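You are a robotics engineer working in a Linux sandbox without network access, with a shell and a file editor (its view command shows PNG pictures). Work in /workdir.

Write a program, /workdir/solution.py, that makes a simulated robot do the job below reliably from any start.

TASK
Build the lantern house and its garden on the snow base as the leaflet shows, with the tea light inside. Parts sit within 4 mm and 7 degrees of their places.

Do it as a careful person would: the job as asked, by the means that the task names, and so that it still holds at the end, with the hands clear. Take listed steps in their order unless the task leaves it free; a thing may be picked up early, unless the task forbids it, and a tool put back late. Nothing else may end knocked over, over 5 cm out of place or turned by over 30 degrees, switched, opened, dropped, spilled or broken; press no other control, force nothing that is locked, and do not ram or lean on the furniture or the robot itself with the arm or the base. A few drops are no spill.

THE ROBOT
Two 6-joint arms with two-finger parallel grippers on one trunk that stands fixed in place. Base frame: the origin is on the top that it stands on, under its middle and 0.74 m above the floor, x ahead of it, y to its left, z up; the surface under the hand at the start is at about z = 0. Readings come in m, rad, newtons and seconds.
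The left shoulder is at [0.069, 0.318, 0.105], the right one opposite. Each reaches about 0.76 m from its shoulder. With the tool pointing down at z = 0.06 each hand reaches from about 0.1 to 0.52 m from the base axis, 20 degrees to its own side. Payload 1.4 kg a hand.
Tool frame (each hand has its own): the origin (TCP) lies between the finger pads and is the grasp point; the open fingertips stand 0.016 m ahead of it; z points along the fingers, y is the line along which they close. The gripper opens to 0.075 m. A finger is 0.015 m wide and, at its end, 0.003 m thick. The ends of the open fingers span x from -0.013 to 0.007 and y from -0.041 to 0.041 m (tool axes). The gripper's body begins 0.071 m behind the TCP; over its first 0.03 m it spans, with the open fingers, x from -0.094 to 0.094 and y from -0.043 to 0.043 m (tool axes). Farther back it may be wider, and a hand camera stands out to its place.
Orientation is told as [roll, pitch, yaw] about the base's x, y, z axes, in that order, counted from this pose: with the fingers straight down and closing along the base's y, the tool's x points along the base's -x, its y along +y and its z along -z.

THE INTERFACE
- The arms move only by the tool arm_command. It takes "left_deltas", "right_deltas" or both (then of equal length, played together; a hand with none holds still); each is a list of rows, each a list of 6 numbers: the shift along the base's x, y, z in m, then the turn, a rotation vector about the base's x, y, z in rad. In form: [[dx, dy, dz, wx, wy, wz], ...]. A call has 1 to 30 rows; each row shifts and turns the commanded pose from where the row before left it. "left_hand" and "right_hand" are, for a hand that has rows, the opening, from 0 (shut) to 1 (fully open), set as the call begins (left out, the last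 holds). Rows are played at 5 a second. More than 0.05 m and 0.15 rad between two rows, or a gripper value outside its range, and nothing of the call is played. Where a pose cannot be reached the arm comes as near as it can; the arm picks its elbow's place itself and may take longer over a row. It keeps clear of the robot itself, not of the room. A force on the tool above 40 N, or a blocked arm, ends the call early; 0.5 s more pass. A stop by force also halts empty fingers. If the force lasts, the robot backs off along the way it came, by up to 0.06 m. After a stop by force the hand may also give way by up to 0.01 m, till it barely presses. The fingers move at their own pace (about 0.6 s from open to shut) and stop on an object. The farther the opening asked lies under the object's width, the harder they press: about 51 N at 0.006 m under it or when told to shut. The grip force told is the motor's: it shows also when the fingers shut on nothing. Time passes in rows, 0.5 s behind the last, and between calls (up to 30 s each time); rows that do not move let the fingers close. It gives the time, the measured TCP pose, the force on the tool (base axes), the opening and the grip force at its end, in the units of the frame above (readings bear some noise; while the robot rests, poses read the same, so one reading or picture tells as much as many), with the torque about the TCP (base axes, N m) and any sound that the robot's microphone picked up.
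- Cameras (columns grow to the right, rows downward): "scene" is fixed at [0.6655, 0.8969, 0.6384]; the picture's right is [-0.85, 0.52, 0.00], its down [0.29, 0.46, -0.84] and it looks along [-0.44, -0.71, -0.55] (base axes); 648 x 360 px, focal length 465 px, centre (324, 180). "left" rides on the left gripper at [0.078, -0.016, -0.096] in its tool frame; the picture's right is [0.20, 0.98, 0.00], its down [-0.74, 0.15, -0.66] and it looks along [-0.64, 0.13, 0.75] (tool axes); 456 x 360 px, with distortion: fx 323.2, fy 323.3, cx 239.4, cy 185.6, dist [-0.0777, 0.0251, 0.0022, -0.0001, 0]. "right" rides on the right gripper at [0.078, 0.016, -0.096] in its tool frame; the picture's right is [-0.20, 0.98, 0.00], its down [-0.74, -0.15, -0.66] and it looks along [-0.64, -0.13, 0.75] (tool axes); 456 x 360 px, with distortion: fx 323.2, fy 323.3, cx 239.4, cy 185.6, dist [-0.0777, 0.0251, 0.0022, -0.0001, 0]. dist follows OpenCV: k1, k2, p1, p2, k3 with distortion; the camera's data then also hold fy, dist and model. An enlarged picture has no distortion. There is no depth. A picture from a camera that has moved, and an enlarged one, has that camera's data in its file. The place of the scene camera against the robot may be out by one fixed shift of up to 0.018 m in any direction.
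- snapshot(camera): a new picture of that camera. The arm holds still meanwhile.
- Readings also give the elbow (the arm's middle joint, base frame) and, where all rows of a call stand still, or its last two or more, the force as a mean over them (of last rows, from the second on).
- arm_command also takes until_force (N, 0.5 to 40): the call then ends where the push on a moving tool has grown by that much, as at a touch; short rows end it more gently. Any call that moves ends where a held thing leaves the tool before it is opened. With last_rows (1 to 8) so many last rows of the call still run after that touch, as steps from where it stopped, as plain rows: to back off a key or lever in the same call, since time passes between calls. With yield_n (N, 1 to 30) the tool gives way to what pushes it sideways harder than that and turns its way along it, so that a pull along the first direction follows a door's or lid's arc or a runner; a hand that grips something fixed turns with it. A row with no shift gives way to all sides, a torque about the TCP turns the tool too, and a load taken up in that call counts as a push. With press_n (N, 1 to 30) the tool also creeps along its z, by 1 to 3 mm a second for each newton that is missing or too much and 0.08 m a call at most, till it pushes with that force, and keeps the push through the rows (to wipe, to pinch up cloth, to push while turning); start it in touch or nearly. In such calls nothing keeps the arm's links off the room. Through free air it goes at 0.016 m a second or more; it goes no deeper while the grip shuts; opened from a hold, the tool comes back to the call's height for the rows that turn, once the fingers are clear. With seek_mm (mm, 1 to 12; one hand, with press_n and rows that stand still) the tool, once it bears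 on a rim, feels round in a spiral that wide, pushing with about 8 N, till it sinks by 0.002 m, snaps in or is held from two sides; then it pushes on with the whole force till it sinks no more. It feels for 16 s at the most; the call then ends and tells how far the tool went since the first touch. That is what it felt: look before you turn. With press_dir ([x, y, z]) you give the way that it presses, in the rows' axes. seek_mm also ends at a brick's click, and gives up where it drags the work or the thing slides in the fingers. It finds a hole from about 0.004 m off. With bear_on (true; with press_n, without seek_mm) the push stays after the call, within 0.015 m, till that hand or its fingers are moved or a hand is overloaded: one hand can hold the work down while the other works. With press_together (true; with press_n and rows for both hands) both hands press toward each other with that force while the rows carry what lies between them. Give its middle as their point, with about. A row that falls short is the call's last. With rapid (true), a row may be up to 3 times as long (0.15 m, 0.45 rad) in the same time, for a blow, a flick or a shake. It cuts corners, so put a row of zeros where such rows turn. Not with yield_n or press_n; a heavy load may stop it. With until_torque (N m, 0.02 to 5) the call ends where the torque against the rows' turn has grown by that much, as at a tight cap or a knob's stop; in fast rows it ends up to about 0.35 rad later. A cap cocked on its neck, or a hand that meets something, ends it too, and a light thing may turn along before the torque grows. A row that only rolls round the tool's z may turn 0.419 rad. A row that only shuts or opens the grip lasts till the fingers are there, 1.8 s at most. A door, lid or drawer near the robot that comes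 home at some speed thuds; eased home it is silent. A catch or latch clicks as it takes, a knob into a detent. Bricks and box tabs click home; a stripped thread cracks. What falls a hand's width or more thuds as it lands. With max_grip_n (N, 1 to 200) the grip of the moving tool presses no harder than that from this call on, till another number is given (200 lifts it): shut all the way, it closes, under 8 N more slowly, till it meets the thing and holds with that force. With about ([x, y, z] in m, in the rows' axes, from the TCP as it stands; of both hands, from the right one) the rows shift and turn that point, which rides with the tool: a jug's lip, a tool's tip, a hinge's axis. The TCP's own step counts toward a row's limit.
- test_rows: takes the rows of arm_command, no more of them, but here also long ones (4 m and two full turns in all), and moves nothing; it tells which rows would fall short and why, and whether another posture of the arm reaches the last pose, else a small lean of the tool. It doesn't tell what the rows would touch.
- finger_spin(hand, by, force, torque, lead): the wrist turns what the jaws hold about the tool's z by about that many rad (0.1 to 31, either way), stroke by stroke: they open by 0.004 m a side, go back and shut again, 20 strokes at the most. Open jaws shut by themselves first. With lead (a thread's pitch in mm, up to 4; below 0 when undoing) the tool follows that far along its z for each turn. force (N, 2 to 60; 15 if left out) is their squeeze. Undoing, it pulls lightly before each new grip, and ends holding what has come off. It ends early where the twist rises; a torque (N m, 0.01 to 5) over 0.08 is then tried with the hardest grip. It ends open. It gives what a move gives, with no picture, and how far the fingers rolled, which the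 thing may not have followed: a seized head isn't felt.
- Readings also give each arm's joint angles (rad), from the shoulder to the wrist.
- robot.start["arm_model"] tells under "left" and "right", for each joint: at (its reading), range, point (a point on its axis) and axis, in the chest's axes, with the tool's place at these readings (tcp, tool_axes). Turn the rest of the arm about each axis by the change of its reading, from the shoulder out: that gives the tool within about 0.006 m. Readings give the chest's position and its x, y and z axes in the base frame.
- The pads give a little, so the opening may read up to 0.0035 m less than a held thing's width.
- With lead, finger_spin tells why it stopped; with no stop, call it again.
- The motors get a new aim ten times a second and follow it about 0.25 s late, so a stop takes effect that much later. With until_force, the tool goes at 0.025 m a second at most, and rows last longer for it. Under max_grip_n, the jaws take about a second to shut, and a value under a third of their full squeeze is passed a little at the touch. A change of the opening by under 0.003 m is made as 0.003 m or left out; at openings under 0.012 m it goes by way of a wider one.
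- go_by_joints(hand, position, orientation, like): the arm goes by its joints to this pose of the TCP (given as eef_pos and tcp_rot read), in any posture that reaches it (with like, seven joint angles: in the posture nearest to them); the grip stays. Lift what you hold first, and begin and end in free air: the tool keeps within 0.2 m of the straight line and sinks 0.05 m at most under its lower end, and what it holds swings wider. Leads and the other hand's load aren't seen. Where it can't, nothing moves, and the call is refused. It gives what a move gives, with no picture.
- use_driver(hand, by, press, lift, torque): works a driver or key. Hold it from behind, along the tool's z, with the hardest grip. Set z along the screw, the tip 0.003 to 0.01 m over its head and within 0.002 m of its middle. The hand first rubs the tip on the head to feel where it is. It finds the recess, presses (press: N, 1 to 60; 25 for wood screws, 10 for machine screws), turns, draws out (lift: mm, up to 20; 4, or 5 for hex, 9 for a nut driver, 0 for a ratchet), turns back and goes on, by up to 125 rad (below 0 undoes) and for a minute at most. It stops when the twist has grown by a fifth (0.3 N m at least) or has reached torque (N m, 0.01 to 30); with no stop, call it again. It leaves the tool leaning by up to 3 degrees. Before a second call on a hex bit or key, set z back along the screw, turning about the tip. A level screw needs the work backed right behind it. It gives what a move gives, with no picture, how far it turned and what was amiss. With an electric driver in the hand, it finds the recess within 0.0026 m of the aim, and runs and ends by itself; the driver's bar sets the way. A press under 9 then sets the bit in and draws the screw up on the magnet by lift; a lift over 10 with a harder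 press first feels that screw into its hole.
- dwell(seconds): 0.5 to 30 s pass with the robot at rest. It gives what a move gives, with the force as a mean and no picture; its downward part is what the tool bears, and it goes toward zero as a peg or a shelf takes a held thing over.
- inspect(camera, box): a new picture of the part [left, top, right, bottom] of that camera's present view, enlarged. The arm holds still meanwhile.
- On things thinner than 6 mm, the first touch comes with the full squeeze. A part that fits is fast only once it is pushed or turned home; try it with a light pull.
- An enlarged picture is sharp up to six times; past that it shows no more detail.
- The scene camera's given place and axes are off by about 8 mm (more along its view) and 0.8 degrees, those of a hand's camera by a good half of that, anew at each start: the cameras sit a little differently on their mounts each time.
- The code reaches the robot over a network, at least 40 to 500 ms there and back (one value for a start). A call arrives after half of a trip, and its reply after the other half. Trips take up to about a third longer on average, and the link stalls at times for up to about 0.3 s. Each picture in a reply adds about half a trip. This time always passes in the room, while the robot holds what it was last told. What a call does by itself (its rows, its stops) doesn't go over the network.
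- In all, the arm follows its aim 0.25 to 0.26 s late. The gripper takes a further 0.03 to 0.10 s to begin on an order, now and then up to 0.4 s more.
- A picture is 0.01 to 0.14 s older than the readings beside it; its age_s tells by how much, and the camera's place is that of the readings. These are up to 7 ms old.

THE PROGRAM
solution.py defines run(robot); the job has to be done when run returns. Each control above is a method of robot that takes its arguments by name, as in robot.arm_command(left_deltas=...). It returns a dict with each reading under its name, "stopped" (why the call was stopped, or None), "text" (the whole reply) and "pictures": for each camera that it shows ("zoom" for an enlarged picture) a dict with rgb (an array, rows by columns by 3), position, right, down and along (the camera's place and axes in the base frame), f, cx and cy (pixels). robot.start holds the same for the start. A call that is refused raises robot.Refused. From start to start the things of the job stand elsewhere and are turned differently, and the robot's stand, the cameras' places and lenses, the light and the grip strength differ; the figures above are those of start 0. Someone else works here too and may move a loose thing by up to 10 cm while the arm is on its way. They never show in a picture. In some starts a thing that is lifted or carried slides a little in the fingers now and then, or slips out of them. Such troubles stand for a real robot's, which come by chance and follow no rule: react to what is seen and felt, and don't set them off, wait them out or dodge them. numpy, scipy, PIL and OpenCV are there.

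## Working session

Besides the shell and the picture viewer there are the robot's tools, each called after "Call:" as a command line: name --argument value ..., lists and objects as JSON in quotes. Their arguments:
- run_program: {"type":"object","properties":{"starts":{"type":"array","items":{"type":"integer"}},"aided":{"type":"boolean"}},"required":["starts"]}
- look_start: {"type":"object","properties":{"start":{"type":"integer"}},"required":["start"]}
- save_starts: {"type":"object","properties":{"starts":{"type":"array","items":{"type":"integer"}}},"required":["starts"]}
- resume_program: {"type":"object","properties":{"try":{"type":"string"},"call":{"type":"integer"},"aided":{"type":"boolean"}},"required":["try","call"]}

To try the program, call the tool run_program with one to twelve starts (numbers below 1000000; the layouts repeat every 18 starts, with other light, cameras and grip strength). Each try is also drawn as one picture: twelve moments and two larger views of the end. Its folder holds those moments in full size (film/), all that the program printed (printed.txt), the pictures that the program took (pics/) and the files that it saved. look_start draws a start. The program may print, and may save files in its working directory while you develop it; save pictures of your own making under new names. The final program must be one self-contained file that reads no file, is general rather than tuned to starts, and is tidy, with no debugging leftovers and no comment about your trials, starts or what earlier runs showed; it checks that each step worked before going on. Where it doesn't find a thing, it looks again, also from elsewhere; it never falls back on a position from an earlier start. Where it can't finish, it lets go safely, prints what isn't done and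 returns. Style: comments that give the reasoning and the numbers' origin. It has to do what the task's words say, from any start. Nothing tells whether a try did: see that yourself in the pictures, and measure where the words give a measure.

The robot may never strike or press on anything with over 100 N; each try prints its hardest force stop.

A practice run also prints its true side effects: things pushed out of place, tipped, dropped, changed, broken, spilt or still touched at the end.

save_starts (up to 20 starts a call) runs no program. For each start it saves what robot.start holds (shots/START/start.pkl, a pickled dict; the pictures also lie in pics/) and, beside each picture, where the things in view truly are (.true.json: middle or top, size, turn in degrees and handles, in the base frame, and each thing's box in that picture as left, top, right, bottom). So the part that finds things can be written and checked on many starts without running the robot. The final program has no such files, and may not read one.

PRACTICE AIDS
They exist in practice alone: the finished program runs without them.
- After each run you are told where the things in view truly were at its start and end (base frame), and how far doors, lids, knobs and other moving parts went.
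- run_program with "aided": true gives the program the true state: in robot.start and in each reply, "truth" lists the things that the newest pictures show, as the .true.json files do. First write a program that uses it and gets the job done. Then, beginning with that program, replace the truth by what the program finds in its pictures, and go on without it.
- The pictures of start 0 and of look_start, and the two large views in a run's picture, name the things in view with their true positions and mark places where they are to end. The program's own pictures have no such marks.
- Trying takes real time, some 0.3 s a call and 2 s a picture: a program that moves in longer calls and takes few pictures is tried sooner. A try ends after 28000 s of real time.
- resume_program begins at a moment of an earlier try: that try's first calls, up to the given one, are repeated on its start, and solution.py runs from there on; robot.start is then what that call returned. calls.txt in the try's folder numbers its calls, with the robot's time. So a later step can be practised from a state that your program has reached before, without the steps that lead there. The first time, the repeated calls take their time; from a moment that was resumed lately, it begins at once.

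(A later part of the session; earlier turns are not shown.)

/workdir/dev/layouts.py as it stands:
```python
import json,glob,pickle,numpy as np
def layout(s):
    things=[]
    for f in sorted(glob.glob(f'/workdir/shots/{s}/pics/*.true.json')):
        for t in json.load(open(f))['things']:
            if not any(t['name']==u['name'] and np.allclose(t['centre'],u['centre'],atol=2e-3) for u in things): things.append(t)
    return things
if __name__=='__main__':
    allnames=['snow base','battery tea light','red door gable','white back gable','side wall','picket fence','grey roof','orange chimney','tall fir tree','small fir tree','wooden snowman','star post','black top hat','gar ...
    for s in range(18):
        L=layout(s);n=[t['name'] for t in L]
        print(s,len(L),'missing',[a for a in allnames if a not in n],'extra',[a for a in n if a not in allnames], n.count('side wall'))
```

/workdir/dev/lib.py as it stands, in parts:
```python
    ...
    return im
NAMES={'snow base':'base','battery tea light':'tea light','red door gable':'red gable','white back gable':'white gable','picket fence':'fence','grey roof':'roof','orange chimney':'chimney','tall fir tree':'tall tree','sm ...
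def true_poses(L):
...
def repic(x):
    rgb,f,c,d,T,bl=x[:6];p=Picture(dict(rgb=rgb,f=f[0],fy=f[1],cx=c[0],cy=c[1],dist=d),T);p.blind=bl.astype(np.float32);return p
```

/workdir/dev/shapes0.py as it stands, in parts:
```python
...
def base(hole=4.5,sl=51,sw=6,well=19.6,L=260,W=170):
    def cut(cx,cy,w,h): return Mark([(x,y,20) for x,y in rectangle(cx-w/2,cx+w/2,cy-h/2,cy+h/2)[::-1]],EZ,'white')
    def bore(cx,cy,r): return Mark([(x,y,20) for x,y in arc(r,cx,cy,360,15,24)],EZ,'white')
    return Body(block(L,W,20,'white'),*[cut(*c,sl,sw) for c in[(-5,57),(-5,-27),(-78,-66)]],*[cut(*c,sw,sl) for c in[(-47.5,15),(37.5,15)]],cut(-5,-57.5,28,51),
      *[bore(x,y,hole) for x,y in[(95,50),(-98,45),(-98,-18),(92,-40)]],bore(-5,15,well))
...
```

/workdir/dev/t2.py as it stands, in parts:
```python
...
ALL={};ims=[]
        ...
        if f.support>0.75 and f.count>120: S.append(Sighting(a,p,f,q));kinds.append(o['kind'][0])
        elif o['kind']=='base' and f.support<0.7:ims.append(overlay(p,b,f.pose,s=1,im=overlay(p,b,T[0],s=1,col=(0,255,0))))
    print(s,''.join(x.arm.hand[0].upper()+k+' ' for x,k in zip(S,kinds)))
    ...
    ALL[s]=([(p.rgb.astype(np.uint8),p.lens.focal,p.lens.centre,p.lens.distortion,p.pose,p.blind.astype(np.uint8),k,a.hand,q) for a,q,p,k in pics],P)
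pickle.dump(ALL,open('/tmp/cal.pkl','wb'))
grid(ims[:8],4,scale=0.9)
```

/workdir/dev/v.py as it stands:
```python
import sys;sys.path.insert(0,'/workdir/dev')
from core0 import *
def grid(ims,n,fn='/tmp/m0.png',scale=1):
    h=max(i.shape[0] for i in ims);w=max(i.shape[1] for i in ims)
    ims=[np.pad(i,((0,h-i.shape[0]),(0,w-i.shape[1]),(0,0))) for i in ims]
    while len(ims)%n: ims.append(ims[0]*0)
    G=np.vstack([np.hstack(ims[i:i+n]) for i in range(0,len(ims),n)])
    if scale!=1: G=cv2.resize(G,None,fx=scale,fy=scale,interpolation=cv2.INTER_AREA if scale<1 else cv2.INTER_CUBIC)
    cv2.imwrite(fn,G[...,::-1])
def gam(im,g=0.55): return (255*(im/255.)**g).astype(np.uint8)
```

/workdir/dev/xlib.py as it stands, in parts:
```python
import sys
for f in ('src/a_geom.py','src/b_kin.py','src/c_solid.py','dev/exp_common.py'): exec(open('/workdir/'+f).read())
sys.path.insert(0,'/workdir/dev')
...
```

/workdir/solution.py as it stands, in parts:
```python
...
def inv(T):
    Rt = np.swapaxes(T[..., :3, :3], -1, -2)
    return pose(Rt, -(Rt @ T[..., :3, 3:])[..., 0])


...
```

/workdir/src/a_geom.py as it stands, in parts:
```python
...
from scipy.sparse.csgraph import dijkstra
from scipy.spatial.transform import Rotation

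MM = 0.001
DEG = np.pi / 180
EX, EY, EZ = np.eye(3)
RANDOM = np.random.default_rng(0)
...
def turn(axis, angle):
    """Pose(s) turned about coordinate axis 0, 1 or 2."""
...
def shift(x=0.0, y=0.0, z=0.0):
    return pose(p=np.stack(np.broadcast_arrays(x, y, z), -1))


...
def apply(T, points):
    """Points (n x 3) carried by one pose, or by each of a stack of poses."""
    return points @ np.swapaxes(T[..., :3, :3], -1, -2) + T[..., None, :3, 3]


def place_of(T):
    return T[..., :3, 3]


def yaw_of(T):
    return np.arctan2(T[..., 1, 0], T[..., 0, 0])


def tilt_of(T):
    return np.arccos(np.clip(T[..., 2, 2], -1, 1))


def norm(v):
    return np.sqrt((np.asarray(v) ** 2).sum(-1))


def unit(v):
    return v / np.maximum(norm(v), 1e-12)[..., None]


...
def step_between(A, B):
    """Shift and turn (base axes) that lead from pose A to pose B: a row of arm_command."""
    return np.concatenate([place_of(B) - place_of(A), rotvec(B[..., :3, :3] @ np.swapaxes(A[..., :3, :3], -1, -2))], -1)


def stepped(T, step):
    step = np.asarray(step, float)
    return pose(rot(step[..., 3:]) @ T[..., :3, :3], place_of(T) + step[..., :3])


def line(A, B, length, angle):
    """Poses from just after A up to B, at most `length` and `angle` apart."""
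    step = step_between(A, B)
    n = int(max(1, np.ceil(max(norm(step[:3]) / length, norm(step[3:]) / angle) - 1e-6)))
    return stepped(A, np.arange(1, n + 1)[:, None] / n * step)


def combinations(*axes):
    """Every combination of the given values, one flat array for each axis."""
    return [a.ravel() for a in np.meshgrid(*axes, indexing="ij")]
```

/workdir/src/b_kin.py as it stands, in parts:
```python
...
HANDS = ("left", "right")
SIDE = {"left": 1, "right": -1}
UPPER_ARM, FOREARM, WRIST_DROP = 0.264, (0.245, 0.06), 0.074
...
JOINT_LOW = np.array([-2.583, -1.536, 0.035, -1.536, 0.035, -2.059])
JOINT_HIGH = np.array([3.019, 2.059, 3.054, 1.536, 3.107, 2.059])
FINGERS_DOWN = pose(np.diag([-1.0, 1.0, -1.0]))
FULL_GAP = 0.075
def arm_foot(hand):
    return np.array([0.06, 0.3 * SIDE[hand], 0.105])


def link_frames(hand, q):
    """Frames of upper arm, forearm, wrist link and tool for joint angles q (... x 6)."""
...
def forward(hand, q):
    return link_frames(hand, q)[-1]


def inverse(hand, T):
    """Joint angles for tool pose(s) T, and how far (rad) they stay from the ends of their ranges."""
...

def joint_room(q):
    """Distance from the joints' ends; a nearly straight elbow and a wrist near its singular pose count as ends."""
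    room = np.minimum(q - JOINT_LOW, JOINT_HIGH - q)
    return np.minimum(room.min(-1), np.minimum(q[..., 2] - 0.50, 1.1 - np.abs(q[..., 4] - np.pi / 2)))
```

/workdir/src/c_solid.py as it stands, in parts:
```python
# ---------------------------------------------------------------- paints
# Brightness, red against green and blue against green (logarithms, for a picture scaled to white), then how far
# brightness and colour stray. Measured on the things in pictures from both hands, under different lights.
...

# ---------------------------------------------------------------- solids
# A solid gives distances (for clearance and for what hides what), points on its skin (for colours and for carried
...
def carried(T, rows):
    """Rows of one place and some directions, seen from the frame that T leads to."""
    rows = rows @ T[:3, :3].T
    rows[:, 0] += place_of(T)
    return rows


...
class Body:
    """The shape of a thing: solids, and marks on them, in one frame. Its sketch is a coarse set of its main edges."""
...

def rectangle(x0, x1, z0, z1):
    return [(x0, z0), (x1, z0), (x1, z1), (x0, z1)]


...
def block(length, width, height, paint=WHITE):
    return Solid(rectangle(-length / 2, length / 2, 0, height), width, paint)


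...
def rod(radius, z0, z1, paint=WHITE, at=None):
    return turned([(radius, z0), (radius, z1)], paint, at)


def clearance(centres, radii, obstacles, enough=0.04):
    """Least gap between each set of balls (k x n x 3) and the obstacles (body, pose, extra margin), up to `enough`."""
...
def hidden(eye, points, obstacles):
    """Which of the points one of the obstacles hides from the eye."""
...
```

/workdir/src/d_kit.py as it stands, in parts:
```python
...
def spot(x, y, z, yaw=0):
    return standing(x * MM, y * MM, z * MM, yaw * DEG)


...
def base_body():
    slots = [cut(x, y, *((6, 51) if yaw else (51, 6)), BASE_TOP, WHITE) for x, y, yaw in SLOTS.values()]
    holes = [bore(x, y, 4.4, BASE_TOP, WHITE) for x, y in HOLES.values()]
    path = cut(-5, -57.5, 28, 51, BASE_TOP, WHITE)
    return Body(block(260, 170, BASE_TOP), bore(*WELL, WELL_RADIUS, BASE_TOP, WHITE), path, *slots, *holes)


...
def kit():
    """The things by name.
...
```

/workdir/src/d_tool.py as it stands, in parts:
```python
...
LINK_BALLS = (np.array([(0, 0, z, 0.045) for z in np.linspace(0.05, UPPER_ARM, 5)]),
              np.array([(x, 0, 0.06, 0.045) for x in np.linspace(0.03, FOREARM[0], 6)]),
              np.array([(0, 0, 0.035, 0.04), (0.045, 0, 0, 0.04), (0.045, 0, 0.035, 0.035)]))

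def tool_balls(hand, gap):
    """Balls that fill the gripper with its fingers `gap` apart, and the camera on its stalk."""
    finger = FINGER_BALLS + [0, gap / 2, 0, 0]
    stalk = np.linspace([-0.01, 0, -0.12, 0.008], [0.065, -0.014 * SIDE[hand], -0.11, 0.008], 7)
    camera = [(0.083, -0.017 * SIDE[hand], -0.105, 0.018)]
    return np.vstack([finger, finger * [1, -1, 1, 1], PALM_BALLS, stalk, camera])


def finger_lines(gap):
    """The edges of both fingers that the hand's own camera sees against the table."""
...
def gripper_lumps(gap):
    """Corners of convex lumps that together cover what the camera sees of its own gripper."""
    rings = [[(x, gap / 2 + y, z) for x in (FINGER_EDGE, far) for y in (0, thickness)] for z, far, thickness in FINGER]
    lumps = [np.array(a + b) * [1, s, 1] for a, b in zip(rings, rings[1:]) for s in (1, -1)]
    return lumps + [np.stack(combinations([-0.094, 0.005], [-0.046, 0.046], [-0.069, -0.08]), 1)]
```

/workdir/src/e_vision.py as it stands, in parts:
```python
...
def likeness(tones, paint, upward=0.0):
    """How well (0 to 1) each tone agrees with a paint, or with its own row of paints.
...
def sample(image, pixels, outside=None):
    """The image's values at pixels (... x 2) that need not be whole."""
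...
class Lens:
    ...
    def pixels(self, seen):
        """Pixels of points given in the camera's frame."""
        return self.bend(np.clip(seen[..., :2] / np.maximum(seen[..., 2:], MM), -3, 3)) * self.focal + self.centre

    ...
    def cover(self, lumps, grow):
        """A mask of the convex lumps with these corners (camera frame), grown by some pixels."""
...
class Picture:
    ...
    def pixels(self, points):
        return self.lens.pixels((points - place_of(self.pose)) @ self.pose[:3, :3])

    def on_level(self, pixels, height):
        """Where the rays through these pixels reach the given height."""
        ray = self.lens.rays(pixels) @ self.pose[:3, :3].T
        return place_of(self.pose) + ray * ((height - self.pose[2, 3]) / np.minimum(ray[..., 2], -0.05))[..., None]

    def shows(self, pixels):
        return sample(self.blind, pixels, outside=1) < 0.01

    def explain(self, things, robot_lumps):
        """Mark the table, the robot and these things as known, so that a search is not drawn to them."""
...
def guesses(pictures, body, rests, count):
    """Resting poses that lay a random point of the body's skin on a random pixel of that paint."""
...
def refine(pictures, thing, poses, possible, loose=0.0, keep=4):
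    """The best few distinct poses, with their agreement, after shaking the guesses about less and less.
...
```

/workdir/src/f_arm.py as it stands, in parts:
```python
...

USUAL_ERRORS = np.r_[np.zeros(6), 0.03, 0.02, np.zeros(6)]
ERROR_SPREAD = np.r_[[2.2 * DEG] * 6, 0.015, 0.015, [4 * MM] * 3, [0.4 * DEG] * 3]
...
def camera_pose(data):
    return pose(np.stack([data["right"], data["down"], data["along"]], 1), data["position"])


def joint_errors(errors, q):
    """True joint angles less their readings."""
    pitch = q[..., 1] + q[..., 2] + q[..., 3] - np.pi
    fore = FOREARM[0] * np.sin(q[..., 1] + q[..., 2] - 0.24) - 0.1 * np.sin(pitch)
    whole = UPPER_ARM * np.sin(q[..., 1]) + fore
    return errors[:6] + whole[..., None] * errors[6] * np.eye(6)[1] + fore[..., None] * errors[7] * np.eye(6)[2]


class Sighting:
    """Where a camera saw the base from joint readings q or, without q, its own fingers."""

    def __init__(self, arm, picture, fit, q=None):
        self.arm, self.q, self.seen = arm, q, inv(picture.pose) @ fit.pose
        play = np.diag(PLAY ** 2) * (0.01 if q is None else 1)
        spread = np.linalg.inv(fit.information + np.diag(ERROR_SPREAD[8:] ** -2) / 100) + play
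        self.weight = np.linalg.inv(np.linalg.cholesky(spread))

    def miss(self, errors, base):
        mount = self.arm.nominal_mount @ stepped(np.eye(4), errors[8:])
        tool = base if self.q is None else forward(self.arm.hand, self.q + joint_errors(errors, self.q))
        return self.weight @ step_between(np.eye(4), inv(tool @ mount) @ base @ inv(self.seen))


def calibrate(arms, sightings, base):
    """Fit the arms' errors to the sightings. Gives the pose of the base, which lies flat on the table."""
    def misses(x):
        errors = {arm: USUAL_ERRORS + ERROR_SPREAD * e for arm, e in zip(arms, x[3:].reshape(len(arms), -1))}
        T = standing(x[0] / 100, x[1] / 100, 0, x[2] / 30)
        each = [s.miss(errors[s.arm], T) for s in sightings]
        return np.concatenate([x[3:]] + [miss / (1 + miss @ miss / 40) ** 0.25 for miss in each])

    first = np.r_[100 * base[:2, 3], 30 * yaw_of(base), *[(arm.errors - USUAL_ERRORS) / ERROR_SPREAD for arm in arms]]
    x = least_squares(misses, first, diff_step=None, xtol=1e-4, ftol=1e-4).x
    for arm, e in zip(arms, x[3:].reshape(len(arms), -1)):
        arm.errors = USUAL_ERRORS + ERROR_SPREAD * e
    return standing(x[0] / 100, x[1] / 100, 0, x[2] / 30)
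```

```bash
cd /workdir && sed -i 's/(6, 51) if yaw else (51, 6)/(5.4, 50.4) if yaw else (50.4, 5.4)/; s/bore(x, y, 4.4,/bore(x, y, 4.25,/; s/cut(-5, -57.5, 28, 51,/cut(-5, -57.5, 28, 51,/' src/d_kit.py && cd dev && python t2.py | grep chi && cat > t4.py <<'E'
from lib import *
K=kit();ALL=pickle.load(open('/tmp/cal.pkl','rb'));D={};sup={}
PN={tuple(np.float32(v)):k for k,v in list(globals().items()) if isinstance(v,tuple) and len(v)==5 and k.isupper()}
for s,(pics,P) in ALL.items():
    Ps=[repic(x) for x in pics]
    B=Fit(K['base'].body,P['base'],Ps,[.02]*3+[.05]*3,reaches=(16,10,6,4,3)).pose;G=B@inv(P['base'])
    for n,t in K.items(): t.on_host=G@P[n] if n in P else None
    for n,t in K.items():
        if not t.found or (s==5 and n=='small tree'):continue
        obs=[(u.body,u.pose,0) for u in K.values() if u.found and u is not t]
        for p in Ps:
            if not p.shows(p.pixels(apply(t.pose,t.body.middle[None])))[0]:continue
            f=Fit(t.body,t.pose,[p],[.006]*3+[.02]*3,obstacles=obs,reaches=(8,6,4,3,2))
            if len(f.outlines[0].points)<25:continue
            sup.setdefault(n,[]).append(f.support)
            if f.support<0.55:continue
            sk=carried(f.pose,t.body.skin);eye=place_of(p.pose);px=p.pixels(sk[:,0])
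            k=np.nonzero(((unit(eye-sk[:,0])*sk[:,1]).sum(1)>0.4)&p.shows(px))[0]
            k=k[~hidden(eye,sk[k,0]+.001*sk[k,1],obs+[(t.body,f.pose,0)])]
            k=k[norm(px[k,None]-f.outlines[0].pixels).min(1)>1.5];k=RANDOM.permutation(k)[:40]
            for kk,tn in zip(k,sample(p.tones,px[k])):D.setdefault((PN[tuple(t.body.skin_paint[kk])],n if 'wall' not in n else 'wall'),[]).append((*tn,sk[kk,1,2]))
    for p in Ps:
        px=RANDOM.uniform([0,0],[456,360],(200,2));g=p.on_level(px,0);k=p.shows(px)&(np.abs(g[:,0]-.25)<.2)&(np.abs(g[:,1]-B[1,3])<.4)
        k[k]=~hidden(place_of(p.pose),g[k],[(u.body,u.pose,0) for u in K.values() if u.found])
        D.setdefault(('OAK',''),[]).extend([(*t,1) for t in sample(p.tones,px[k])])
print({n:np.percentile(v,[20,50,80]).round(2).tolist() for n,v in sup.items()})
for k,v in sorted(D.items()):
    v=np.array(v);o=f'{k[0]:11s} {k[1]:12s}'
    for m in(v[:,3]>0.6,v[:,3]<=0.6):
        o+=' | '+(f'{m.sum():4d} l {np.percentile(v[m,0],[10,50,90]).round(2)} a {np.percentile(v[m,1],[10,50,90]).round(2)} b {np.percentile(v[m,2],[10,50,90]).round(2)}' if m.sum()>10 else '')
    print(o)
E
python t4.py
```

```text
5 [13.  -1.5 -0.4] chi [0.7 0.6 3.  2.7 3.8 2.9 2.  1.6 2.1 2.7 2.  3.  2.5] 0.6
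5 [ 4.  -2.2 -0.4] chi [1.2 3.1 4.2 3.5 2.6 6.  3.2 3.  3.8 3.  2.6 3.1 5.2 4. ] 0.8
5 [-1.5 -1.  -0.6] chi [1.5 1.  4.3 5.6 1.3 3.5 3.6 4.3 5.9 3.1 3.5 2.6 1.5 2.9 3. ] 0.7
5 [-12.   10.1   1.9] chi [1.3 0.6 3.3 3.3 1.6 3.5 3.1 2.4 2.1 1.9 3.6 3.3 4.1 2.4 2.8] 0.8
{'base': [0.92, 0.95, 0.98], 'leaflet': [0.6, 0.72, 0.84], 'rack': [0.68, 0.87, 0.91], 'garden block': [0.77, 0.89, 0.95], 'tea light': [0.71, 0.77, 0.9], 'left wall': [0.37, 0.6, 0.81], 'right wall': [0.41, 0.66, 0.84], 'red gable': [0.32, 0.74, 0.83], 'white gable': [0.81, 0.87, 0.94], 'roof': [0.83, 0.89, 0.92], 'chimney': [0.72, 0.81, 0.84], 'star': [0.74, 0.78, 0.81], 'small tree': [0.63, 0.72, 0.84], 'tall tree': [0.7, 0.83, 0.89], 'snowman': [0.51, 0.56, 0.68], 'fence': [0.6, 0.71, 0.86], 'hat': [0.73, 0.82, 0.9]}
AMBER       tea light    |  |   42 l [-0.87 -0.66 -0.42] a [0.17 0.25 0.28] b [-0.69 -0.53 -0.32]
BEECH       garden block |  742 l [-0.66 -0.52 -0.42] a [0.22 0.25 0.28] b [-0.33 -0.3  -0.27] |  175 l [-1.42 -1.12 -0.87] a [0.24 0.28 0.32] b [-0.39 -0.35 -0.3 ]
BEECH       rack         |  634 l [-0.96 -0.72 -0.5 ] a [0.21 0.25 0.29] b [-0.3  -0.25 -0.17] |  286 l [-1.54 -1.39 -1.19] a [0.25 0.3  0.33] b [-0.43 -0.37 -0.28]
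BLACK       hat          |  273 l [-1.53 -1.16 -0.96] a [-0.04 -0.02  0.03] b [-0.02  0.03  0.06] |  228 l [-2.28 -1.99 -1.69] a [-0.    0.06  0.17] b [-0.19 -0.05  0.02]
DARK_GREEN  tall tree    |  |  664 l [-1.47 -1.27 -1.08] a [-0.51 -0.44 -0.28] b [-0.29 -0.25 -0.19]
GOLD        star         |  108 l [-0.82 -0.65 -0.15] a [0.12 0.21 0.23] b [-0.88 -0.77 -0.64] |  135 l [-1.43 -1.2  -0.56] a [0.19 0.36 0.44] b [-1.35 -1.09 -0.68]
LIGHT_GREEN small tree   |  |  508 l [-1.28 -1.02 -0.83] a [-0.37 -0.33 -0.25] b [-0.56 -0.5  -0.44]
OAK                      | 3243 l [-0.99 -0.59 -0.41] a [0.08 0.16 0.19] b [-0.28 -0.23 -0.1 ] | 
ORANGE      chimney      |  |  161 l [-1.53 -1.26 -0.96] a [0.46 0.52 0.57] b [-0.51 -0.4  -0.34]
RED         red gable    |   81 l [-1.08 -0.91 -0.75] a [0.57 0.83 0.89] b [-0.02  0.03  0.07] |  302 l [-1.55 -1.37 -0.92] a [0.19 0.99 1.07] b [-0.29 -0.    0.04]
RED         wall         |  126 l [-0.89 -0.85 -0.79] a [0.78 0.82 0.85] b [-0.04  0.01  0.04] |  522 l [-1.6  -1.35 -0.66] a [0.23 0.91 1.03] b [-0.48 -0.06  0.03]
SLATE       roof         |  674 l [-1.27 -1.17 -0.94] a [-0.09 -0.07 -0.04] b [0.04 0.08 0.12] |   15 l [-1.62 -1.46 -1.21] a [-0.1  -0.06 -0.01] b [0.01 0.06 0.08]
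WHITE       base         | 2003 l [-0.19  0.07  0.18] a [-0.03 -0.01 -0.  ] b [-0.03  0.01  0.03] |   37 l [-1.04 -0.89 -0.54] a [0.02 0.05 0.08] b [-0.13 -0.08 -0.03]
WHITE       chimney      |  275 l [-0.08  0.05  0.11] a [-0.02 -0.01 -0.  ] b [-0.01  0.01  0.03] |   16 l [-0.45 -0.24 -0.08] a [-0.01  0.01  0.03] b [-0.03  0.    0.01]
WHITE       leaflet      |  |  600 l [-0.68 -0.09  0.01] a [-0.03  0.    0.03] b [-0.04 -0.01  0.02]
WHITE       roof         |  175 l [0.04 0.09 0.18] a [-0.03 -0.02 -0.01] b [-0.01  0.01  0.04] |  216 l [-0.61 -0.22 -0.08] a [-0.02  0.    0.03] b [-0.08 -0.01  0.02]
WHITE       snowman      |   79 l [-0.19 -0.02  0.08] a [-0.01 -0.    0.01] b [-0.03  0.    0.03] |  200 l [-0.55 -0.2  -0.01] a [-0.01  0.01  0.06] b [-0.06 -0.01  0.02]
WHITE       tea light    |  558 l [-0.1  -0.    0.09] a [-0.01  0.    0.01] b [-0.04 -0.01  0.01] |  314 l [-0.99 -0.41 -0.08] a [0.   0.03 0.09] b [-0.15 -0.04 -0.  ]
WHITE       white gable  |   56 l [-0.12 -0.08  0.05] a [-0.01  0.01  0.02] b [-0.05 -0.03 -0.01] |  508 l [-0.69 -0.45 -0.3 ] a [0.01 0.04 0.2 ] b [-0.21 -0.05 -0.01]
WOOD        chimney      |  | 
WOOD        fence        |   58 l [-1.07 -0.82 -0.72] a [0.22 0.27 0.31] b [-0.37 -0.3  -0.22] |  249 l [-1.51 -1.11 -0.8 ] a [0.25 0.29 0.39] b [-0.45 -0.36 -0.26]
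WOOD        small tree   |  |   11 l [-1.75 -1.59 -1.51] a [0.18 0.27 0.29] b [-0.47 -0.41 -0.37]
WOOD        snowman      |  | 
WOOD        star         |  |  152 l [-1.23 -0.96 -0.79] a [0.26 0.31 0.34] b [-0.42 -0.37 -0.31]
WOOD        tall tree    |  | 
```

```bash
cd /workdir && python - <<'E'
s=open('src/c_solid.py').read()
a=s.index('# Brightness, red');b=s.index('# ---------------------------------------------------------------- solids')
s=s[:a]+'''# Brightness when lit, red against green and blue against green (logarithms, for a picture scaled to white), then how
# far brightness and colour stray. Measured on the things in pictures from both hands, under different lights.

WHITE = (0.05, -0.01, 0.01, 0.2, 0.05)
RED = (-0.9, 0.87, 0.05, 0.3, 0.14)
DARK_GREEN = (-1.0, -0.45, -0.23, 0.3, 0.1)
LIGHT_GREEN = (-0.75, -0.34, -0.48, 0.3, 0.09)
ORANGE = (-0.7, 0.52, -0.42, 0.35, 0.11)
GOLD = (-0.5, 0.27, -0.9, 0.35, 0.2)
AMBER = (-0.45, 0.24, -0.55, 0.3, 0.12)
BLUE = (-0.75, -0.42, 0.52, 0.35, 0.2)
SLATE = (-1.05, -0.07, 0.09, 0.3, 0.05)
BLACK = (-1.25, -0.01, 0.02, 0.3, 0.07)
WOOD = (-0.7, 0.28, -0.31, 0.3, 0.07)
BEECH = (-0.55, 0.25, -0.28, 0.3, 0.05)
OAK = (-0.5, 0.16, -0.22, 0.25, 0.05)


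'''+s[b:]
s=s.replace('''def rectangle(''','''class Balls:
    """A cluster of balls that can stand in for a body as an obstacle."""

    def __init__(self, centres, radii):
        self.centres, self.radii, self.middle = centres, radii, centres.mean(0)
        self.radius = (norm(centres - self.middle) + radii).max()

    def distance(self, points):
        return (cdist(points.reshape(-1, 3), self.centres) - self.radii).min(1).reshape(points.shape[:-1])


def rectangle(''',1)
open('src/c_solid.py','w').write(s)
s=open('src/a_geom.py').read()
s=s.replace("from scipy.spatial.transform","from scipy.spatial.distance import cdist\nfrom scipy.spatial.transform")
open('src/a_geom.py','w').write(s)
s=open('src/b_kin.py').read()
a=s.index('def joint_room')
s=s[:a]+'''def hand_reach(q):
    """How far out from the shoulder the elbow lies, and from the elbow the wrist's last joint."""
    pitch = q[..., 1] + q[..., 2]
    fore = FOREARM[0] * np.sin(pitch) - FOREARM[1] * np.cos(pitch) + WRIST_DROP * np.sin(pitch + q[..., 3])
    return UPPER_ARM * np.sin(q[..., 1]), fore


def joint_room(q):
    """Distance (rad) from the joints' ends. Singular postures count as ends: a nearly straight elbow, a wrist bent
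    far aside and a wrist over the foot."""
    room = np.minimum(q - JOINT_LOW, JOINT_HIGH - q).min(-1)
    return np.min([room, q[..., 2] - 0.5, 1.1 - np.abs(q[..., 4] - np.pi / 2), 10 * (sum(hand_reach(q)) - 0.04)], 0)
'''
open('src/b_kin.py','w').write(s)
s=open('src/f_arm.py').read()
a=s.index("    pitch = q[..., 1]");b=s.index("class Sighting")
s=s[:a]+'''    elbow, wrist = (x[..., None] for x in hand_reach(q))
    return errors[:6] + (elbow + wrist) * errors[6] * np.eye(6)[1] + wrist * errors[7] * np.eye(6)[2]


'''+s[b:]
s=s.replace("0.03, 0.02, np.zeros(6)]","0.04, 0.03, np.zeros(6)]").replace("diff_step=None, ","")
s+='''

class Trouble(Exception):
    """A step did not work out."""


class Arm:
    """One arm. Poses and joint angles are the true ones, as far as they are known, unless they are called readings."""

    def __init__(self, robot, hand):
        self.robot, self.hand = robot, hand
        self.errors, self.doubt = USUAL_ERRORS, 0.025     # doubt: how far the hand may be from where it is thought
        self.load = None
        self.read(robot.start)
        self.command = self.reading
        self.lens = Lens(robot.start["pictures"][hand])
        self.nominal_mount = inv(self.reading) @ camera_pose(robot.start["pictures"][hand])

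    def read(self, reply):
        R = Rotation.from_euler("xyz", reply[self.hand + "_tcp_rot"]).as_matrix()
        self.reading = pose(R, reply[self.hand + "_eef_pos"]) @ FINGERS_DOWN
        self.gap, self.force = reply[self.hand + "_finger_gap"], np.array(reply[self.hand + "_wrist_force"])

    def joints_at(self, reading):
        q = inverse(self.hand, reading)[0]
        return q + joint_errors(self.errors, q)

    def readings_of(self, q):
        return q - joint_errors(self.errors, q - joint_errors(self.errors, q))

    @property
    def q(self):
        return self.joints_at(self.reading)

    @property
    def pose(self):
        return forward(self.hand, self.q)

    @property
    def mount(self):
        return self.nominal_mount @ stepped(np.eye(4), self.errors[8:])

    def reach(self, T):
        """Joint angles for tool poses, and how far they stay from their ends, be it truly or as read."""
        q, room = inverse(self.hand, T)
        return q, np.minimum(room, joint_room(self.readings_of(q)))

    def send(self, commands, **options):
        """Play the commanded poses, which are readings. Gives the reason if the robot ended the move early."""
        for first in range(0, len(commands), 30):
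            batch = np.array([self.command, *commands[first:first + 30]])
            reply = self.robot.arm_command(**{self.hand + "_deltas": step_between(batch[:-1], batch[1:]).tolist()}, **options)
            self.read(reply)
            self.command = batch[-1]
            short = [text for text in reply["text"].splitlines() if "out of reach" in text]
            if reply["stopped"] or short:
                self.command = self.reading
                return reply["stopped"] or short[0]

    def play(self, path, rest=1):
        """Go through the joint angles, one row for each, and stand still for `rest` rows."""
        commands = forward(self.hand, self.readings_of(np.array([*path] + [path[-1]] * rest)))
        first = line(self.command, commands[0], 0.045, 0.14)
        stopped = self.send([*first, *commands[1:]])
        if stopped:
            raise Trouble(f"the {self.hand} arm stopped: {stopped}")

    def set_gap(self, gap, rows=2):
        self.send([self.command] * rows, **{self.hand + "_hand": float(np.clip(gap / FULL_GAP, 0, 1))})

    def blind(self, gap):
        """The pixels that the gripper covers."""
        return self.lens.cover([apply(inv(self.mount), lump) for lump in gripper_lumps(gap)], 2)

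    def look(self):
        return Shot(self, self.robot.snapshot(camera=self.hand)["pictures"][self.hand])

    def balls(self, q, gap, load=None):
        """Centres and radii of the balls of the links, then the gripper, then a load: (body, pose in the tool)."""
        in_tool = tool_balls(self.hand, gap)
        if load:
            skin = load[0].skin[::len(load[0].skin) // 250 + 1, 0]
            in_tool = np.vstack([in_tool, np.insert(apply(load[1], skin), 3, 0, 1)])
        groups = LINK_BALLS + (in_tool,)
        centres = [apply(T, balls[:, :3]) for T, balls in zip(link_frames(self.hand, q), groups)]
        return np.concatenate(centres, -2), np.concatenate([balls[:, 3] for balls in groups])

    def as_obstacles(self, margin):
        centres, radii = self.balls(self.q, self.gap)
        return [(Balls(centres[k], radii[k]), np.eye(4), margin) for k in (slice(LINK_COUNT), slice(LINK_COUNT, None))]


class Shot(Picture):
    """A picture from a hand's camera."""

    def __init__(self, arm, data):
        super().__init__(data, None)
        self.arm, self.gap = arm, arm.gap
        self.reading = camera_pose(data) @ inv(arm.nominal_mount)
        self.locate()

    def locate(self):
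        self.q = self.arm.joints_at(self.reading)
        self.pose = forward(self.arm.hand, self.q) @ self.arm.mount
        self.blind = self.arm.blind(self.gap)

    def sight_fingers(self):
        """The camera may sit up to 9 mm off, which is more than a finger's thickness, so the fit starts from many places."""
        fingers, tool = finger_lines(self.gap), forward(self.arm.hand, self.q)
        self.blind = 0 * self.blind
        starts = stepped(tool, np.c_[np.stack(combinations(*[np.linspace(-7, 7, 5) * MM] * 2), 1) @ self.pose[:3, :2].T, np.zeros((25, 4))])
        fits = [Fit(fingers, tool, [self], ERROR_SPREAD[8:], self.pose, (10, 8, 5, 3, 3), start=T) for T in starts]
        fit = max(fits, key=lambda fit: fit.count)
        return [Sighting(self.arm, self, fit)] if fit.support > 0.4 else []
'''
open('src/f_arm.py','w').write(s)
s=open('src/d_tool.py').read()
s=s.replace('''

def tool_balls''','''LINK_COUNT = sum(map(len, LINK_BALLS))


def tool_balls''')
open('src/d_tool.py','w').write(s)
E
cat > src/g_plan.py <<'E'


# ---------------------------------------------------------------- keeping clear

CEILING = 0.125                                          # no loose thing is taller, so a hand above it is safe from moved ones
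TRAVEL_GAP = 0.02
JOINT_LEVER = np.array([0.35, 0.4, 0.3, 0.2, 0.18, 0.1])  # about how far the hand moves with a radian of each joint
FOOT = Body(block(72, 200, 12), rod(45, 0, 150))
MAST = Body(rod(50, 0, 90), rod(42, 0, 700, at=spot(0, 0, 60) @ turn(1, -0.29)))
WALL = Body(block(2400, 400, 1200))
# The cameras cannot look behind the robot, where walls and shelves may stand; the arms stay out of there.
UNSEEN = [(WALL, spot(-430, 0, 0, 90), 0)] + [(WALL, spot(x, s * y, 0), 0) for s in (1, -1) for x, y in ((-1250, 630), (0, 960))]


def foot_pose(hand):
    return pose(p=arm_foot(hand) * [1, 1, 0])


def gaps(arm, q, obstacles, gap, load=None):
    """For each posture, the least gap to the table, the obstacles and the arm's own links, and its lowest height."""
    centres, radii = arm.balls(q, gap, load)
    low = (centres[..., 2] - radii).min(1)
    hand, hand_radii = centres[:, LINK_COUNT - 3:], radii[LINK_COUNT - 3:]
    result = [clearance(centres, radii, obstacles), clearance(hand, hand_radii, [(FOOT, foot_pose(arm.hand), 0)])]
    upper = apply(inv(link_frames(arm.hand, q)[0]), hand)
    upper[..., 2] -= np.clip(upper[..., 2], 0, UPPER_ARM)
    return np.min(result + [(norm(upper) - hand_radii).min(1) - 0.05, low + 5 * MM], 0), low


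def dense(corners, spacing=0.006):
    """Postures close together on the straight lines between these."""
    lengths = np.r_[0, np.cumsum(norm(np.diff(corners, axis=0) * JOINT_LEVER))]
    at = np.linspace(0, lengths[-1], int(lengths[-1] / spacing) + 2)
    return np.stack([np.interp(at, lengths, joint) for joint in np.transpose(corners)], 1)


def paced(hand, path, strides=0.04):
    """Rows along a dense path that move the hand by `strides` at most, and less at its start and end."""
    T = forward(hand, path)
    steps = step_between(T[:-1], T[1:])
    lengths = np.maximum(norm(steps[:, :3]), 0.3 * norm(steps[:, 3:])) + 1e-9
    gone = np.cumsum(lengths)
    strides = np.minimum(strides, 0.008 + 0.5 * np.minimum(gone, gone[-1] - gone))
    rows = np.r_[0, np.cumsum(lengths / strides)]
    at = np.linspace(0, rows[-1], int(rows[-1]) + 2)[1:]
    return np.stack([np.interp(at, rows, joint) for joint in path.T], 1)


def lifted(arm, q, count):
    """Postures above this one. The wrist cannot point straight down high up, so they also lean outward and draw in."""
    T = forward(arm.hand, q)
    out = unit((place_of(T) - arm_foot(arm.hand)) * [1, 1, 0])
    rise, lean, draw = RANDOM.uniform([0.015, -0.3, -0.3], [0.2, 1, 1], (count, 3)).T
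    lean, draw = (np.maximum(x, 0)[:, None] * rise[:, None] for x in (lean, draw))
    q, room = arm.reach(stepped(T, np.c_[rise[:, None] * EZ - draw * out, 5 * lean * np.cross(out, EZ)]))
    return q[room > 0.03]


def route(arm, start, goal, obstacles, gap, load=None):
    """Rows of joint angles from start to goal, or None. Away from both ends they keep a wide gap and stay high."""
    ends = np.array([start, goal])
    end_poses, (end_gaps, end_lows) = forward(arm.hand, ends), gaps(arm, ends, obstacles, gap, load)
    least_room = min(0.03, joint_room(ends).min() - 0.01)

    def leeway(q):
        """The gap at each posture, or -1 where it is too small or the hand too low."""
        apart = step_between(end_poses[:, None], forward(arm.hand, q))
        turned_by = 0.05 * norm(apart[..., 3:])
        needed = (end_gaps[:, None] - 2 * MM + 0.1 * (norm(apart[..., :3]) + turned_by)).min(0)
        floor = (end_lows[:, None] - 0.012 + 1.2 * norm(apart[..., :2]) + turned_by).min(0)
        have, low = gaps(arm, q, obstacles, gap, load)
        free = (have >= np.minimum(needed, TRAVEL_GAP)) & (low >= np.minimum(floor, CEILING)) & (joint_room(q) > least_room)
        return np.where(free, np.maximum(have, 0), -1)

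    for spread in (0.1, 0.3, 0.6):
        above = np.vstack([ends, lifted(arm, start, 50), lifted(arm, goal, 50)])
        a, b = RANDOM.choice(above, (2, 100))
        nodes = np.vstack([above[2:], a + RANDOM.random((100, 1)) * (b - a) + RANDOM.normal(0, spread, (100, 6))])
        nodes = np.vstack([ends, nodes[leeway(nodes) >= 0]])
        lengths, checked = cdist(nodes * JOINT_LEVER, nodes * JOINT_LEVER) + 0.01, set()
        for _ in range(150):
            following = dijkstra(lengths, indices=1, return_predecessors=True)[1]
            chain = [0]
            while following[chain[-1]] >= 0:
                chain.append(following[chain[-1]])
            if chain[-1] != 1:
                break
            for i, j in zip(chain, chain[1:]):
                if (i, j) not in checked and leeway(dense(nodes[[i, j]], 0.012)).min() < 0:
                    lengths[i, j] = lengths[j, i] = np.inf
                    lengths[[i, j]] *= 1.03                  # other ways through these two are less likely to be free too
                    lengths[:, [i, j]] *= 1.03
                    break
                checked.add((i, j))
            else:
                path = dense(nodes[chain])
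                return paced(arm.hand, path, np.clip(1.2 * leeway(path)[1:], 0.01, 0.04))


# ---------------------------------------------------------------- where to look from

def views(arm, points, obstacles, distances, gap, load=None, count=3000):
    """Free postures above the ceiling that look at some of the points, and which points each of them shows."""
    azimuth, roll, tilt, distance, offset = RANDOM.uniform([0, 0, 0, distances[0], 0], [2 * np.pi, 2 * np.pi, 1, distances[1], 0.3], (count, 5)).T
    cameras = (pose(p=RANDOM.choice(points, count)) @ turn(2, azimuth) @ turn(1, np.pi - tilt) @ turn(2, roll)
               @ shift(z=-distance) @ turn(0, -offset))
    q, room = arm.reach(cameras @ inv(arm.mount))
    q, cameras = q[room > 0.1][:500], cameras[room > 0.1][:500]
    have, low = gaps(arm, q, obstacles, gap, load)
    free = (have > TRAVEL_GAP) & (low > CEILING + arm.doubt)
    q, seen = q[free], apply(inv(cameras[free]), points)
    margin = cv2.dilate(np.pad(arm.blind(gap)[1:-1, 1:-1], 1, constant_values=1), np.ones((21, 21), np.uint8))
    return q, (sample(margin, arm.lens.pixels(seen), outside=1) < 0.01) & (norm(seen) < 1.5 * distances[1])
E
cat > src/h_scene.py <<'E'


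# ---------------------------------------------------------------- finding the things

# Joint angles after the first. Surveying, the camera looks down from 0.49 m and the hand stays within 0.21 m of the foot.
SURVEYING = [-0.70, 1.62, 1.44, 1.05, 1.85]
PARKED = [-0.25, 0.75, 0.35, 1.57, 0.0]
SWEEP_END, SWEEP_STEP = 40 * DEG, 35 * DEG


class Scene:
    """What is known of the table, and the looks that find it out."""

    def __init__(self, robot):
        self.arms = [Arm(robot, hand) for hand in HANDS]
        self.things = kit()
        self.base, self.leaflet = self.things["base"], self.things["leaflet"]
        self.shots, self.sightings = [], []
        self.parking = {arm: np.r_[max(arm.q[0], 0), PARKED] for arm in self.arms}
        for arm in self.arms:
            self.sightings += Shot(arm, robot.start["pictures"][arm.hand]).sight_fingers()

    def other(self, arm):
        return self.arms[arm is self.arms[0]]

    def bodies(self, but=()):
        return [(t.body, t.pose, 0) for t in self.things.values() if t.found and t not in but]

    def obstacles(self, arm, but=()):
        """Everything that this arm must keep clear of. The room's wall is right behind the leaflet."""
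        other = self.other(arm)
        fixed = [(MAST, np.eye(4), 0), (FOOT, foot_pose(other.hand), 0), *UNSEEN, *other.as_obstacles(0.015)]
        if self.leaflet.found:
            fixed.append((WALL, self.leaflet.pose @ spot(0, 290, 0), 0))
        return [(body, T, margin + arm.doubt) for body, T, margin in fixed + self.bodies([arm.load, *but])]

    def travel(self, arm, goal, but=(), rest=1):
        load = arm.load and (arm.load.body, arm.load.on_host)
        rows = route(arm, arm.q, goal, self.obstacles(arm, but), arm.gap, load)
        if rows is None:
            raise Trouble(f"the {arm.hand} arm finds no free way")
        arm.play(rows, rest)

    def park(self, arm):
        if np.abs(arm.q - self.parking[arm]).max() > 0.15:
            self.travel(arm, self.parking[arm], rest=0)

    def look(self, arm):
        self.shots.append(arm.look())
        return self.shots[-1]

    def look_from(self, arm, postures, rest=2):
        """Take a picture from the first of these postures that the arm can get to."""
        self.park(self.other(arm))
        for q in postures[:3]:
            try:
                self.travel(arm, q, rest=rest)
                return self.look(arm)
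            except Trouble:
                pass

    def first_sweep(self):
        """Nothing is known yet, so each arm draws in over its foot and only turns from there towards the middle."""
        for arm in self.arms:
            q = arm.q
            rise = inverse(arm.hand, stepped(arm.pose, np.r_[0.03 * EZ, turn(2, -SIDE[arm.hand] * q[0])[:3, :3] @ EY * -0.12]))[0]
            arm.play(paced(arm.hand, dense([q, rise, [q[0], -0.5, 1.6, 1.3, *q[4:]], [q[0], *SURVEYING]])))
        for arm in self.arms:
            start = arm.q[0]
            for swing in np.linspace(start, SWEEP_END, int(np.ceil((SWEEP_END - start) / SWEEP_STEP)) + 1):
                arm.play(paced(arm.hand, dense([arm.q, [swing, *SURVEYING]])), rest=2)
                self.look(arm)
            arm.play(paced(arm.hand, dense([arm.q, [self.parking[arm][0], *SURVEYING], self.parking[arm]])), rest=0)

    def within_reach(self, poses):
        x, y, z = place_of(poses).T
        return (x > -0.15) & (np.hypot(x - arm_foot("left")[0], np.maximum(np.abs(y) - arm_foot("left")[1], 0)) < 0.68)

    def sight_base(self, shot):
        """Find the base in one picture, however the camera may point, and keep what that tells about the arm."""
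        def possible(T):
            near = norm(place_of(T) - place_of(self.base.pose)) < 0.12 if self.base.found else self.within_reach(T)
            return near & (np.abs(T[:, 2, 3]) < 0.06) & (tilt_of(T) < 0.15)

        poses = refine([shot], self.base, guesses([shot], self.base.body, self.base.rests, 3000), possible, 0.07, 3)[0]
        starts = [T @ guise for T in poses for guise in self.base.guises] + [self.base.pose] * self.base.found
        fits = [Fit(self.base.body, T, [shot], [0.03] * 3 + [0.1] * 3, shot.pose, (16, 10, 7, 6, 4, 3, 2)) for T in starts]
        fit = max(fits, key=lambda fit: fit.support * fit.count, default=None)
        if fit and fit.support > 0.75 and fit.count > 170:
            self.sightings.append(Sighting(shot.arm, shot, fit, inverse(shot.arm.hand, shot.reading)[0]))
            self.base.pose = calibrate(self.arms, self.sightings, self.base.pose if self.base.found else fit.pose)
            for each in self.shots:
                each.locate()

    def sighted(self, arm):
        return [s.q for s in self.sightings if s.arm is arm and s.q is not None]

    def calibrate_arm(self, arm, wanted=4):
        """Look at the base from postures that differ as much as may be."""
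        wanted += len(self.sighted(arm))
        for _ in range(8):
            points = apply(self.base.pose, self.base.body.skin[self.base.body.skin[:, 1, 2] > 0.5, 0][::3])
            q, shown = views(arm, points, self.obstacles(arm), (0.22, 0.55), arm.gap, count=20000)
            novelty = cdist(q, np.reshape(self.sighted(arm) + [arm.q], (-1, 6))).min(1)
            shot = self.look_from(arm, q[np.argsort(-np.minimum(shown.mean(1), 0.7) * 6 - np.minimum(novelty, 2))])
            if shot:
                self.sight_base(shot)
            if len(self.sighted(arm)) >= wanted:
                arm.doubt = 0
                return

    def search(self, thing, shots, near=None, body=None):
        """The best fit of a thing that rests on the table, in these pictures."""
        def possible(T):
            return self.within_reach(T) if near is None else norm(place_of(T) - near) < 0.15

        poses, values = refine(shots, thing, guesses(shots, thing.body, thing.rests, 3000), possible)
        fits = [Fit(thing.body, T, shots, [0.02, 0.02, 0.003, 0.01, 0.01, 0.2], obstacles=self.bodies([thing]),
                    reaches=(10, 7, 6, 4, 3)) for T in poses]
        return max(zip(fits, values), key=lambda x: x[0].support * x[1], default=(None, 0))

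    def survey(self):
        self.first_sweep()
        for shot in self.shots:
            self.sight_base(shot)
        if not self.base.found:
            raise Trouble("the base is nowhere to be seen")
        shots = [shot for shot in self.shots if self.sighted(shot.arm)]
        for shot in shots:
            shot.explain([self.base], [])
        fit, value = self.search(self.leaflet, shots)
        print("leaflet", fit.support, fit.count, value, place_of(fit.pose), yaw_of(fit.pose) / DEG)
        self.leaflet.pose = fit.pose
        for arm in self.arms:
            self.calibrate_arm(arm)
E
cat > dev/t5.py <<'E'
from lib import *
K=kit();ALL=pickle.load(open('/tmp/cal.pkl','rb'))
sc=Scene.__new__(Scene);sc.things=K
for s,(pics,P) in ALL.items():
    for h in HANDS:
        Ps=[repic(x) for x in pics if x[6]=='survey' and x[7]==h and -1.3<x[8][0]<0.7]
        K['base'].pose=P['base']
        for p in Ps:p.explain([K['base']],[])
        t=time.time();f,v=sc.search(K['leaflet'],Ps);print(s,h,len(Ps),round(f.support,2),f.count,round(v,2),(step_between(P['leaflet'],f.pose)*[1e3,1e3,1e3,57,57,57]).round(1),round(time.time()-t,1))
for q in(SURVEYING,PARKED):
    q=np.r_[0,q];print(joint_room(q),place_of(forward('left',q)),hand_reach(q))
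E
cd dev; python t2.py | grep chi; python t5.py
```

```text
5 [13.1 -0.2 -0.3] chi [0.4 0.3 2.6 3.1 3.2 1.5 0.4] 0.4
5 [ 2.9 -3.1 -0.5] chi [1.1 2.3 3.8 2.1 7.8 3.3 3.4 3.7 3.1 2.5 2.8 4.4 1.9] 0.7
5 [-2.4 -0.6 -0.5] chi [1.8 1.2 4.  2.9 5.7 1.7 4.2 5.6 2.7 3.9 2.6 1.6 2.6 2.8 3. ] 0.7
5 [-12.3   9.9   1.8] chi [1.3 0.6 3.1 3.4 1.5 3.2 3.1 2.4 2.1 2.  3.8 3.4 4.2 2.4 2.7] 0.8
0 left 4 0.62 190 0.45 [13.  -2.7  6.1 -0.4 -0.9  0.7] 0.6
0 right 2 0.55 132 0.37 [20.5 -1.6  1.3 -2.  -1.2  0.6] 0.6
1 left 4 0.61 142 0.36 [  1.6 -23.1  -1.8  -0.7  -0.3  -2.9] 0.7
1 right 4 0.75 203 0.47 [  5.  -24.1  -1.6   0.2  -0.9   0.2] 0.8
3 left 4 0.62 151 0.44 [-16.5  71.3  12.7  -0.7  -0.1  -2.4] 0.8
3 right 4 0.41 135 0.42 [  -7.3 -308.1    6.2   -1.3    1.5  176.8] 0.7
5 left 4 0.74 160 0.49 [-5.1 19.6  7.4  0.2 -0.2  1.5] 0.7
5 right 2 0.48 96 0.37 [-2.7 20.5  4.2 -1.4 -0.3  2.5] 0.6
0.006261147465445108 [0.216  0.1806 0.3716] (np.float64(-0.17007346943075044), np.float64(0.21069958417729495))
0.15084407981794978 [0.2891 0.2999 0.7301] (np.float64(-0.06531464524319405), np.float64(0.12039905322498903))
```

```bash
cd /workdir && sed -i 's/(sum(hand_reach(q)) - 0.04)/(sum(hand_reach(q)) - 0.02)/' src/b_kin.py && cd dev && sed -i 's/f.support<0.7:ims.append/f.support<0.76:print(f.support,f.count,p.white());ims.append/' t2.py && python - <<'E'
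s=open('t2.py').read()
s=s.replace("grid(ims[:8],4,scale=0.9)","grid(ims[:8],4,scale=0.7)").replace(";ims.append(",";ims.append(np.dstack([255*likeness(p.tones,WHITE,1),255*likeness(p.tones,WHITE,0),255*p.known]).astype(np.uint8));ims.append(")
open('t2.py','w').write(s)
E
python t2.py | grep -v '^ *\['
```

```text
0.33136094674556216 56 [222.2222 217.3077 210.2564]
0.2804878048780488 92 [193.6508 188.4615 184.6154]
0.5423728813559322 192 [223.8095 217.3077 205.1282]
0.3079019073569482 113 [152.381  151.9231 148.7179]
0.5650406504065041 139 [142.8571 144.2308 148.7179]
0.46153846153846156 126 [166.6667 163.4615 158.9744]
0 Lf Rf Ls Ls Lb Lb Rb 
5 [13.1 -0.2 -0.3] chi [0.4 0.3 2.6 3.1 3.2 1.5 0.4] 0.4
0.4602272727272727 81 [176.1905 175.     171.7949]
1 Lf Rf Ls Rs Rs Lb Lb Lb Lb Rb Rb Rb Rb 
5 [ 2.9 -3.1 -0.5] chi [1.1 2.3 3.8 2.1 7.8 3.3 3.4 3.7 3.1 2.5 2.8 4.4 1.9] 0.7
0.25907990314769974 107 [146.0317 150.     151.2821]
3 Lf Rf Ls Ls Rs Rs Lb Lb Lb Lb Rb Rb Rb Rb Rb 
5 [-2.4 -0.6 -0.5] chi [1.8 1.2 4.  2.9 5.7 1.7 4.2 5.6 2.7 3.9 2.6 1.6 2.6 2.8 3. ] 0.7
0.49056603773584906 104 [195.2381 200.     202.5641]
5 Lf Rf Ls Ls Rs Rs Lb Lb Lb Lb Lb Rb Rb Rb Rb 
5 [-12.3   9.9   1.8] chi [1.3 0.6 3.1 3.4 1.5 3.2 3.1 2.4 2.1 2.  3.8 3.4 4.2 2.4 2.7] 0.8
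```

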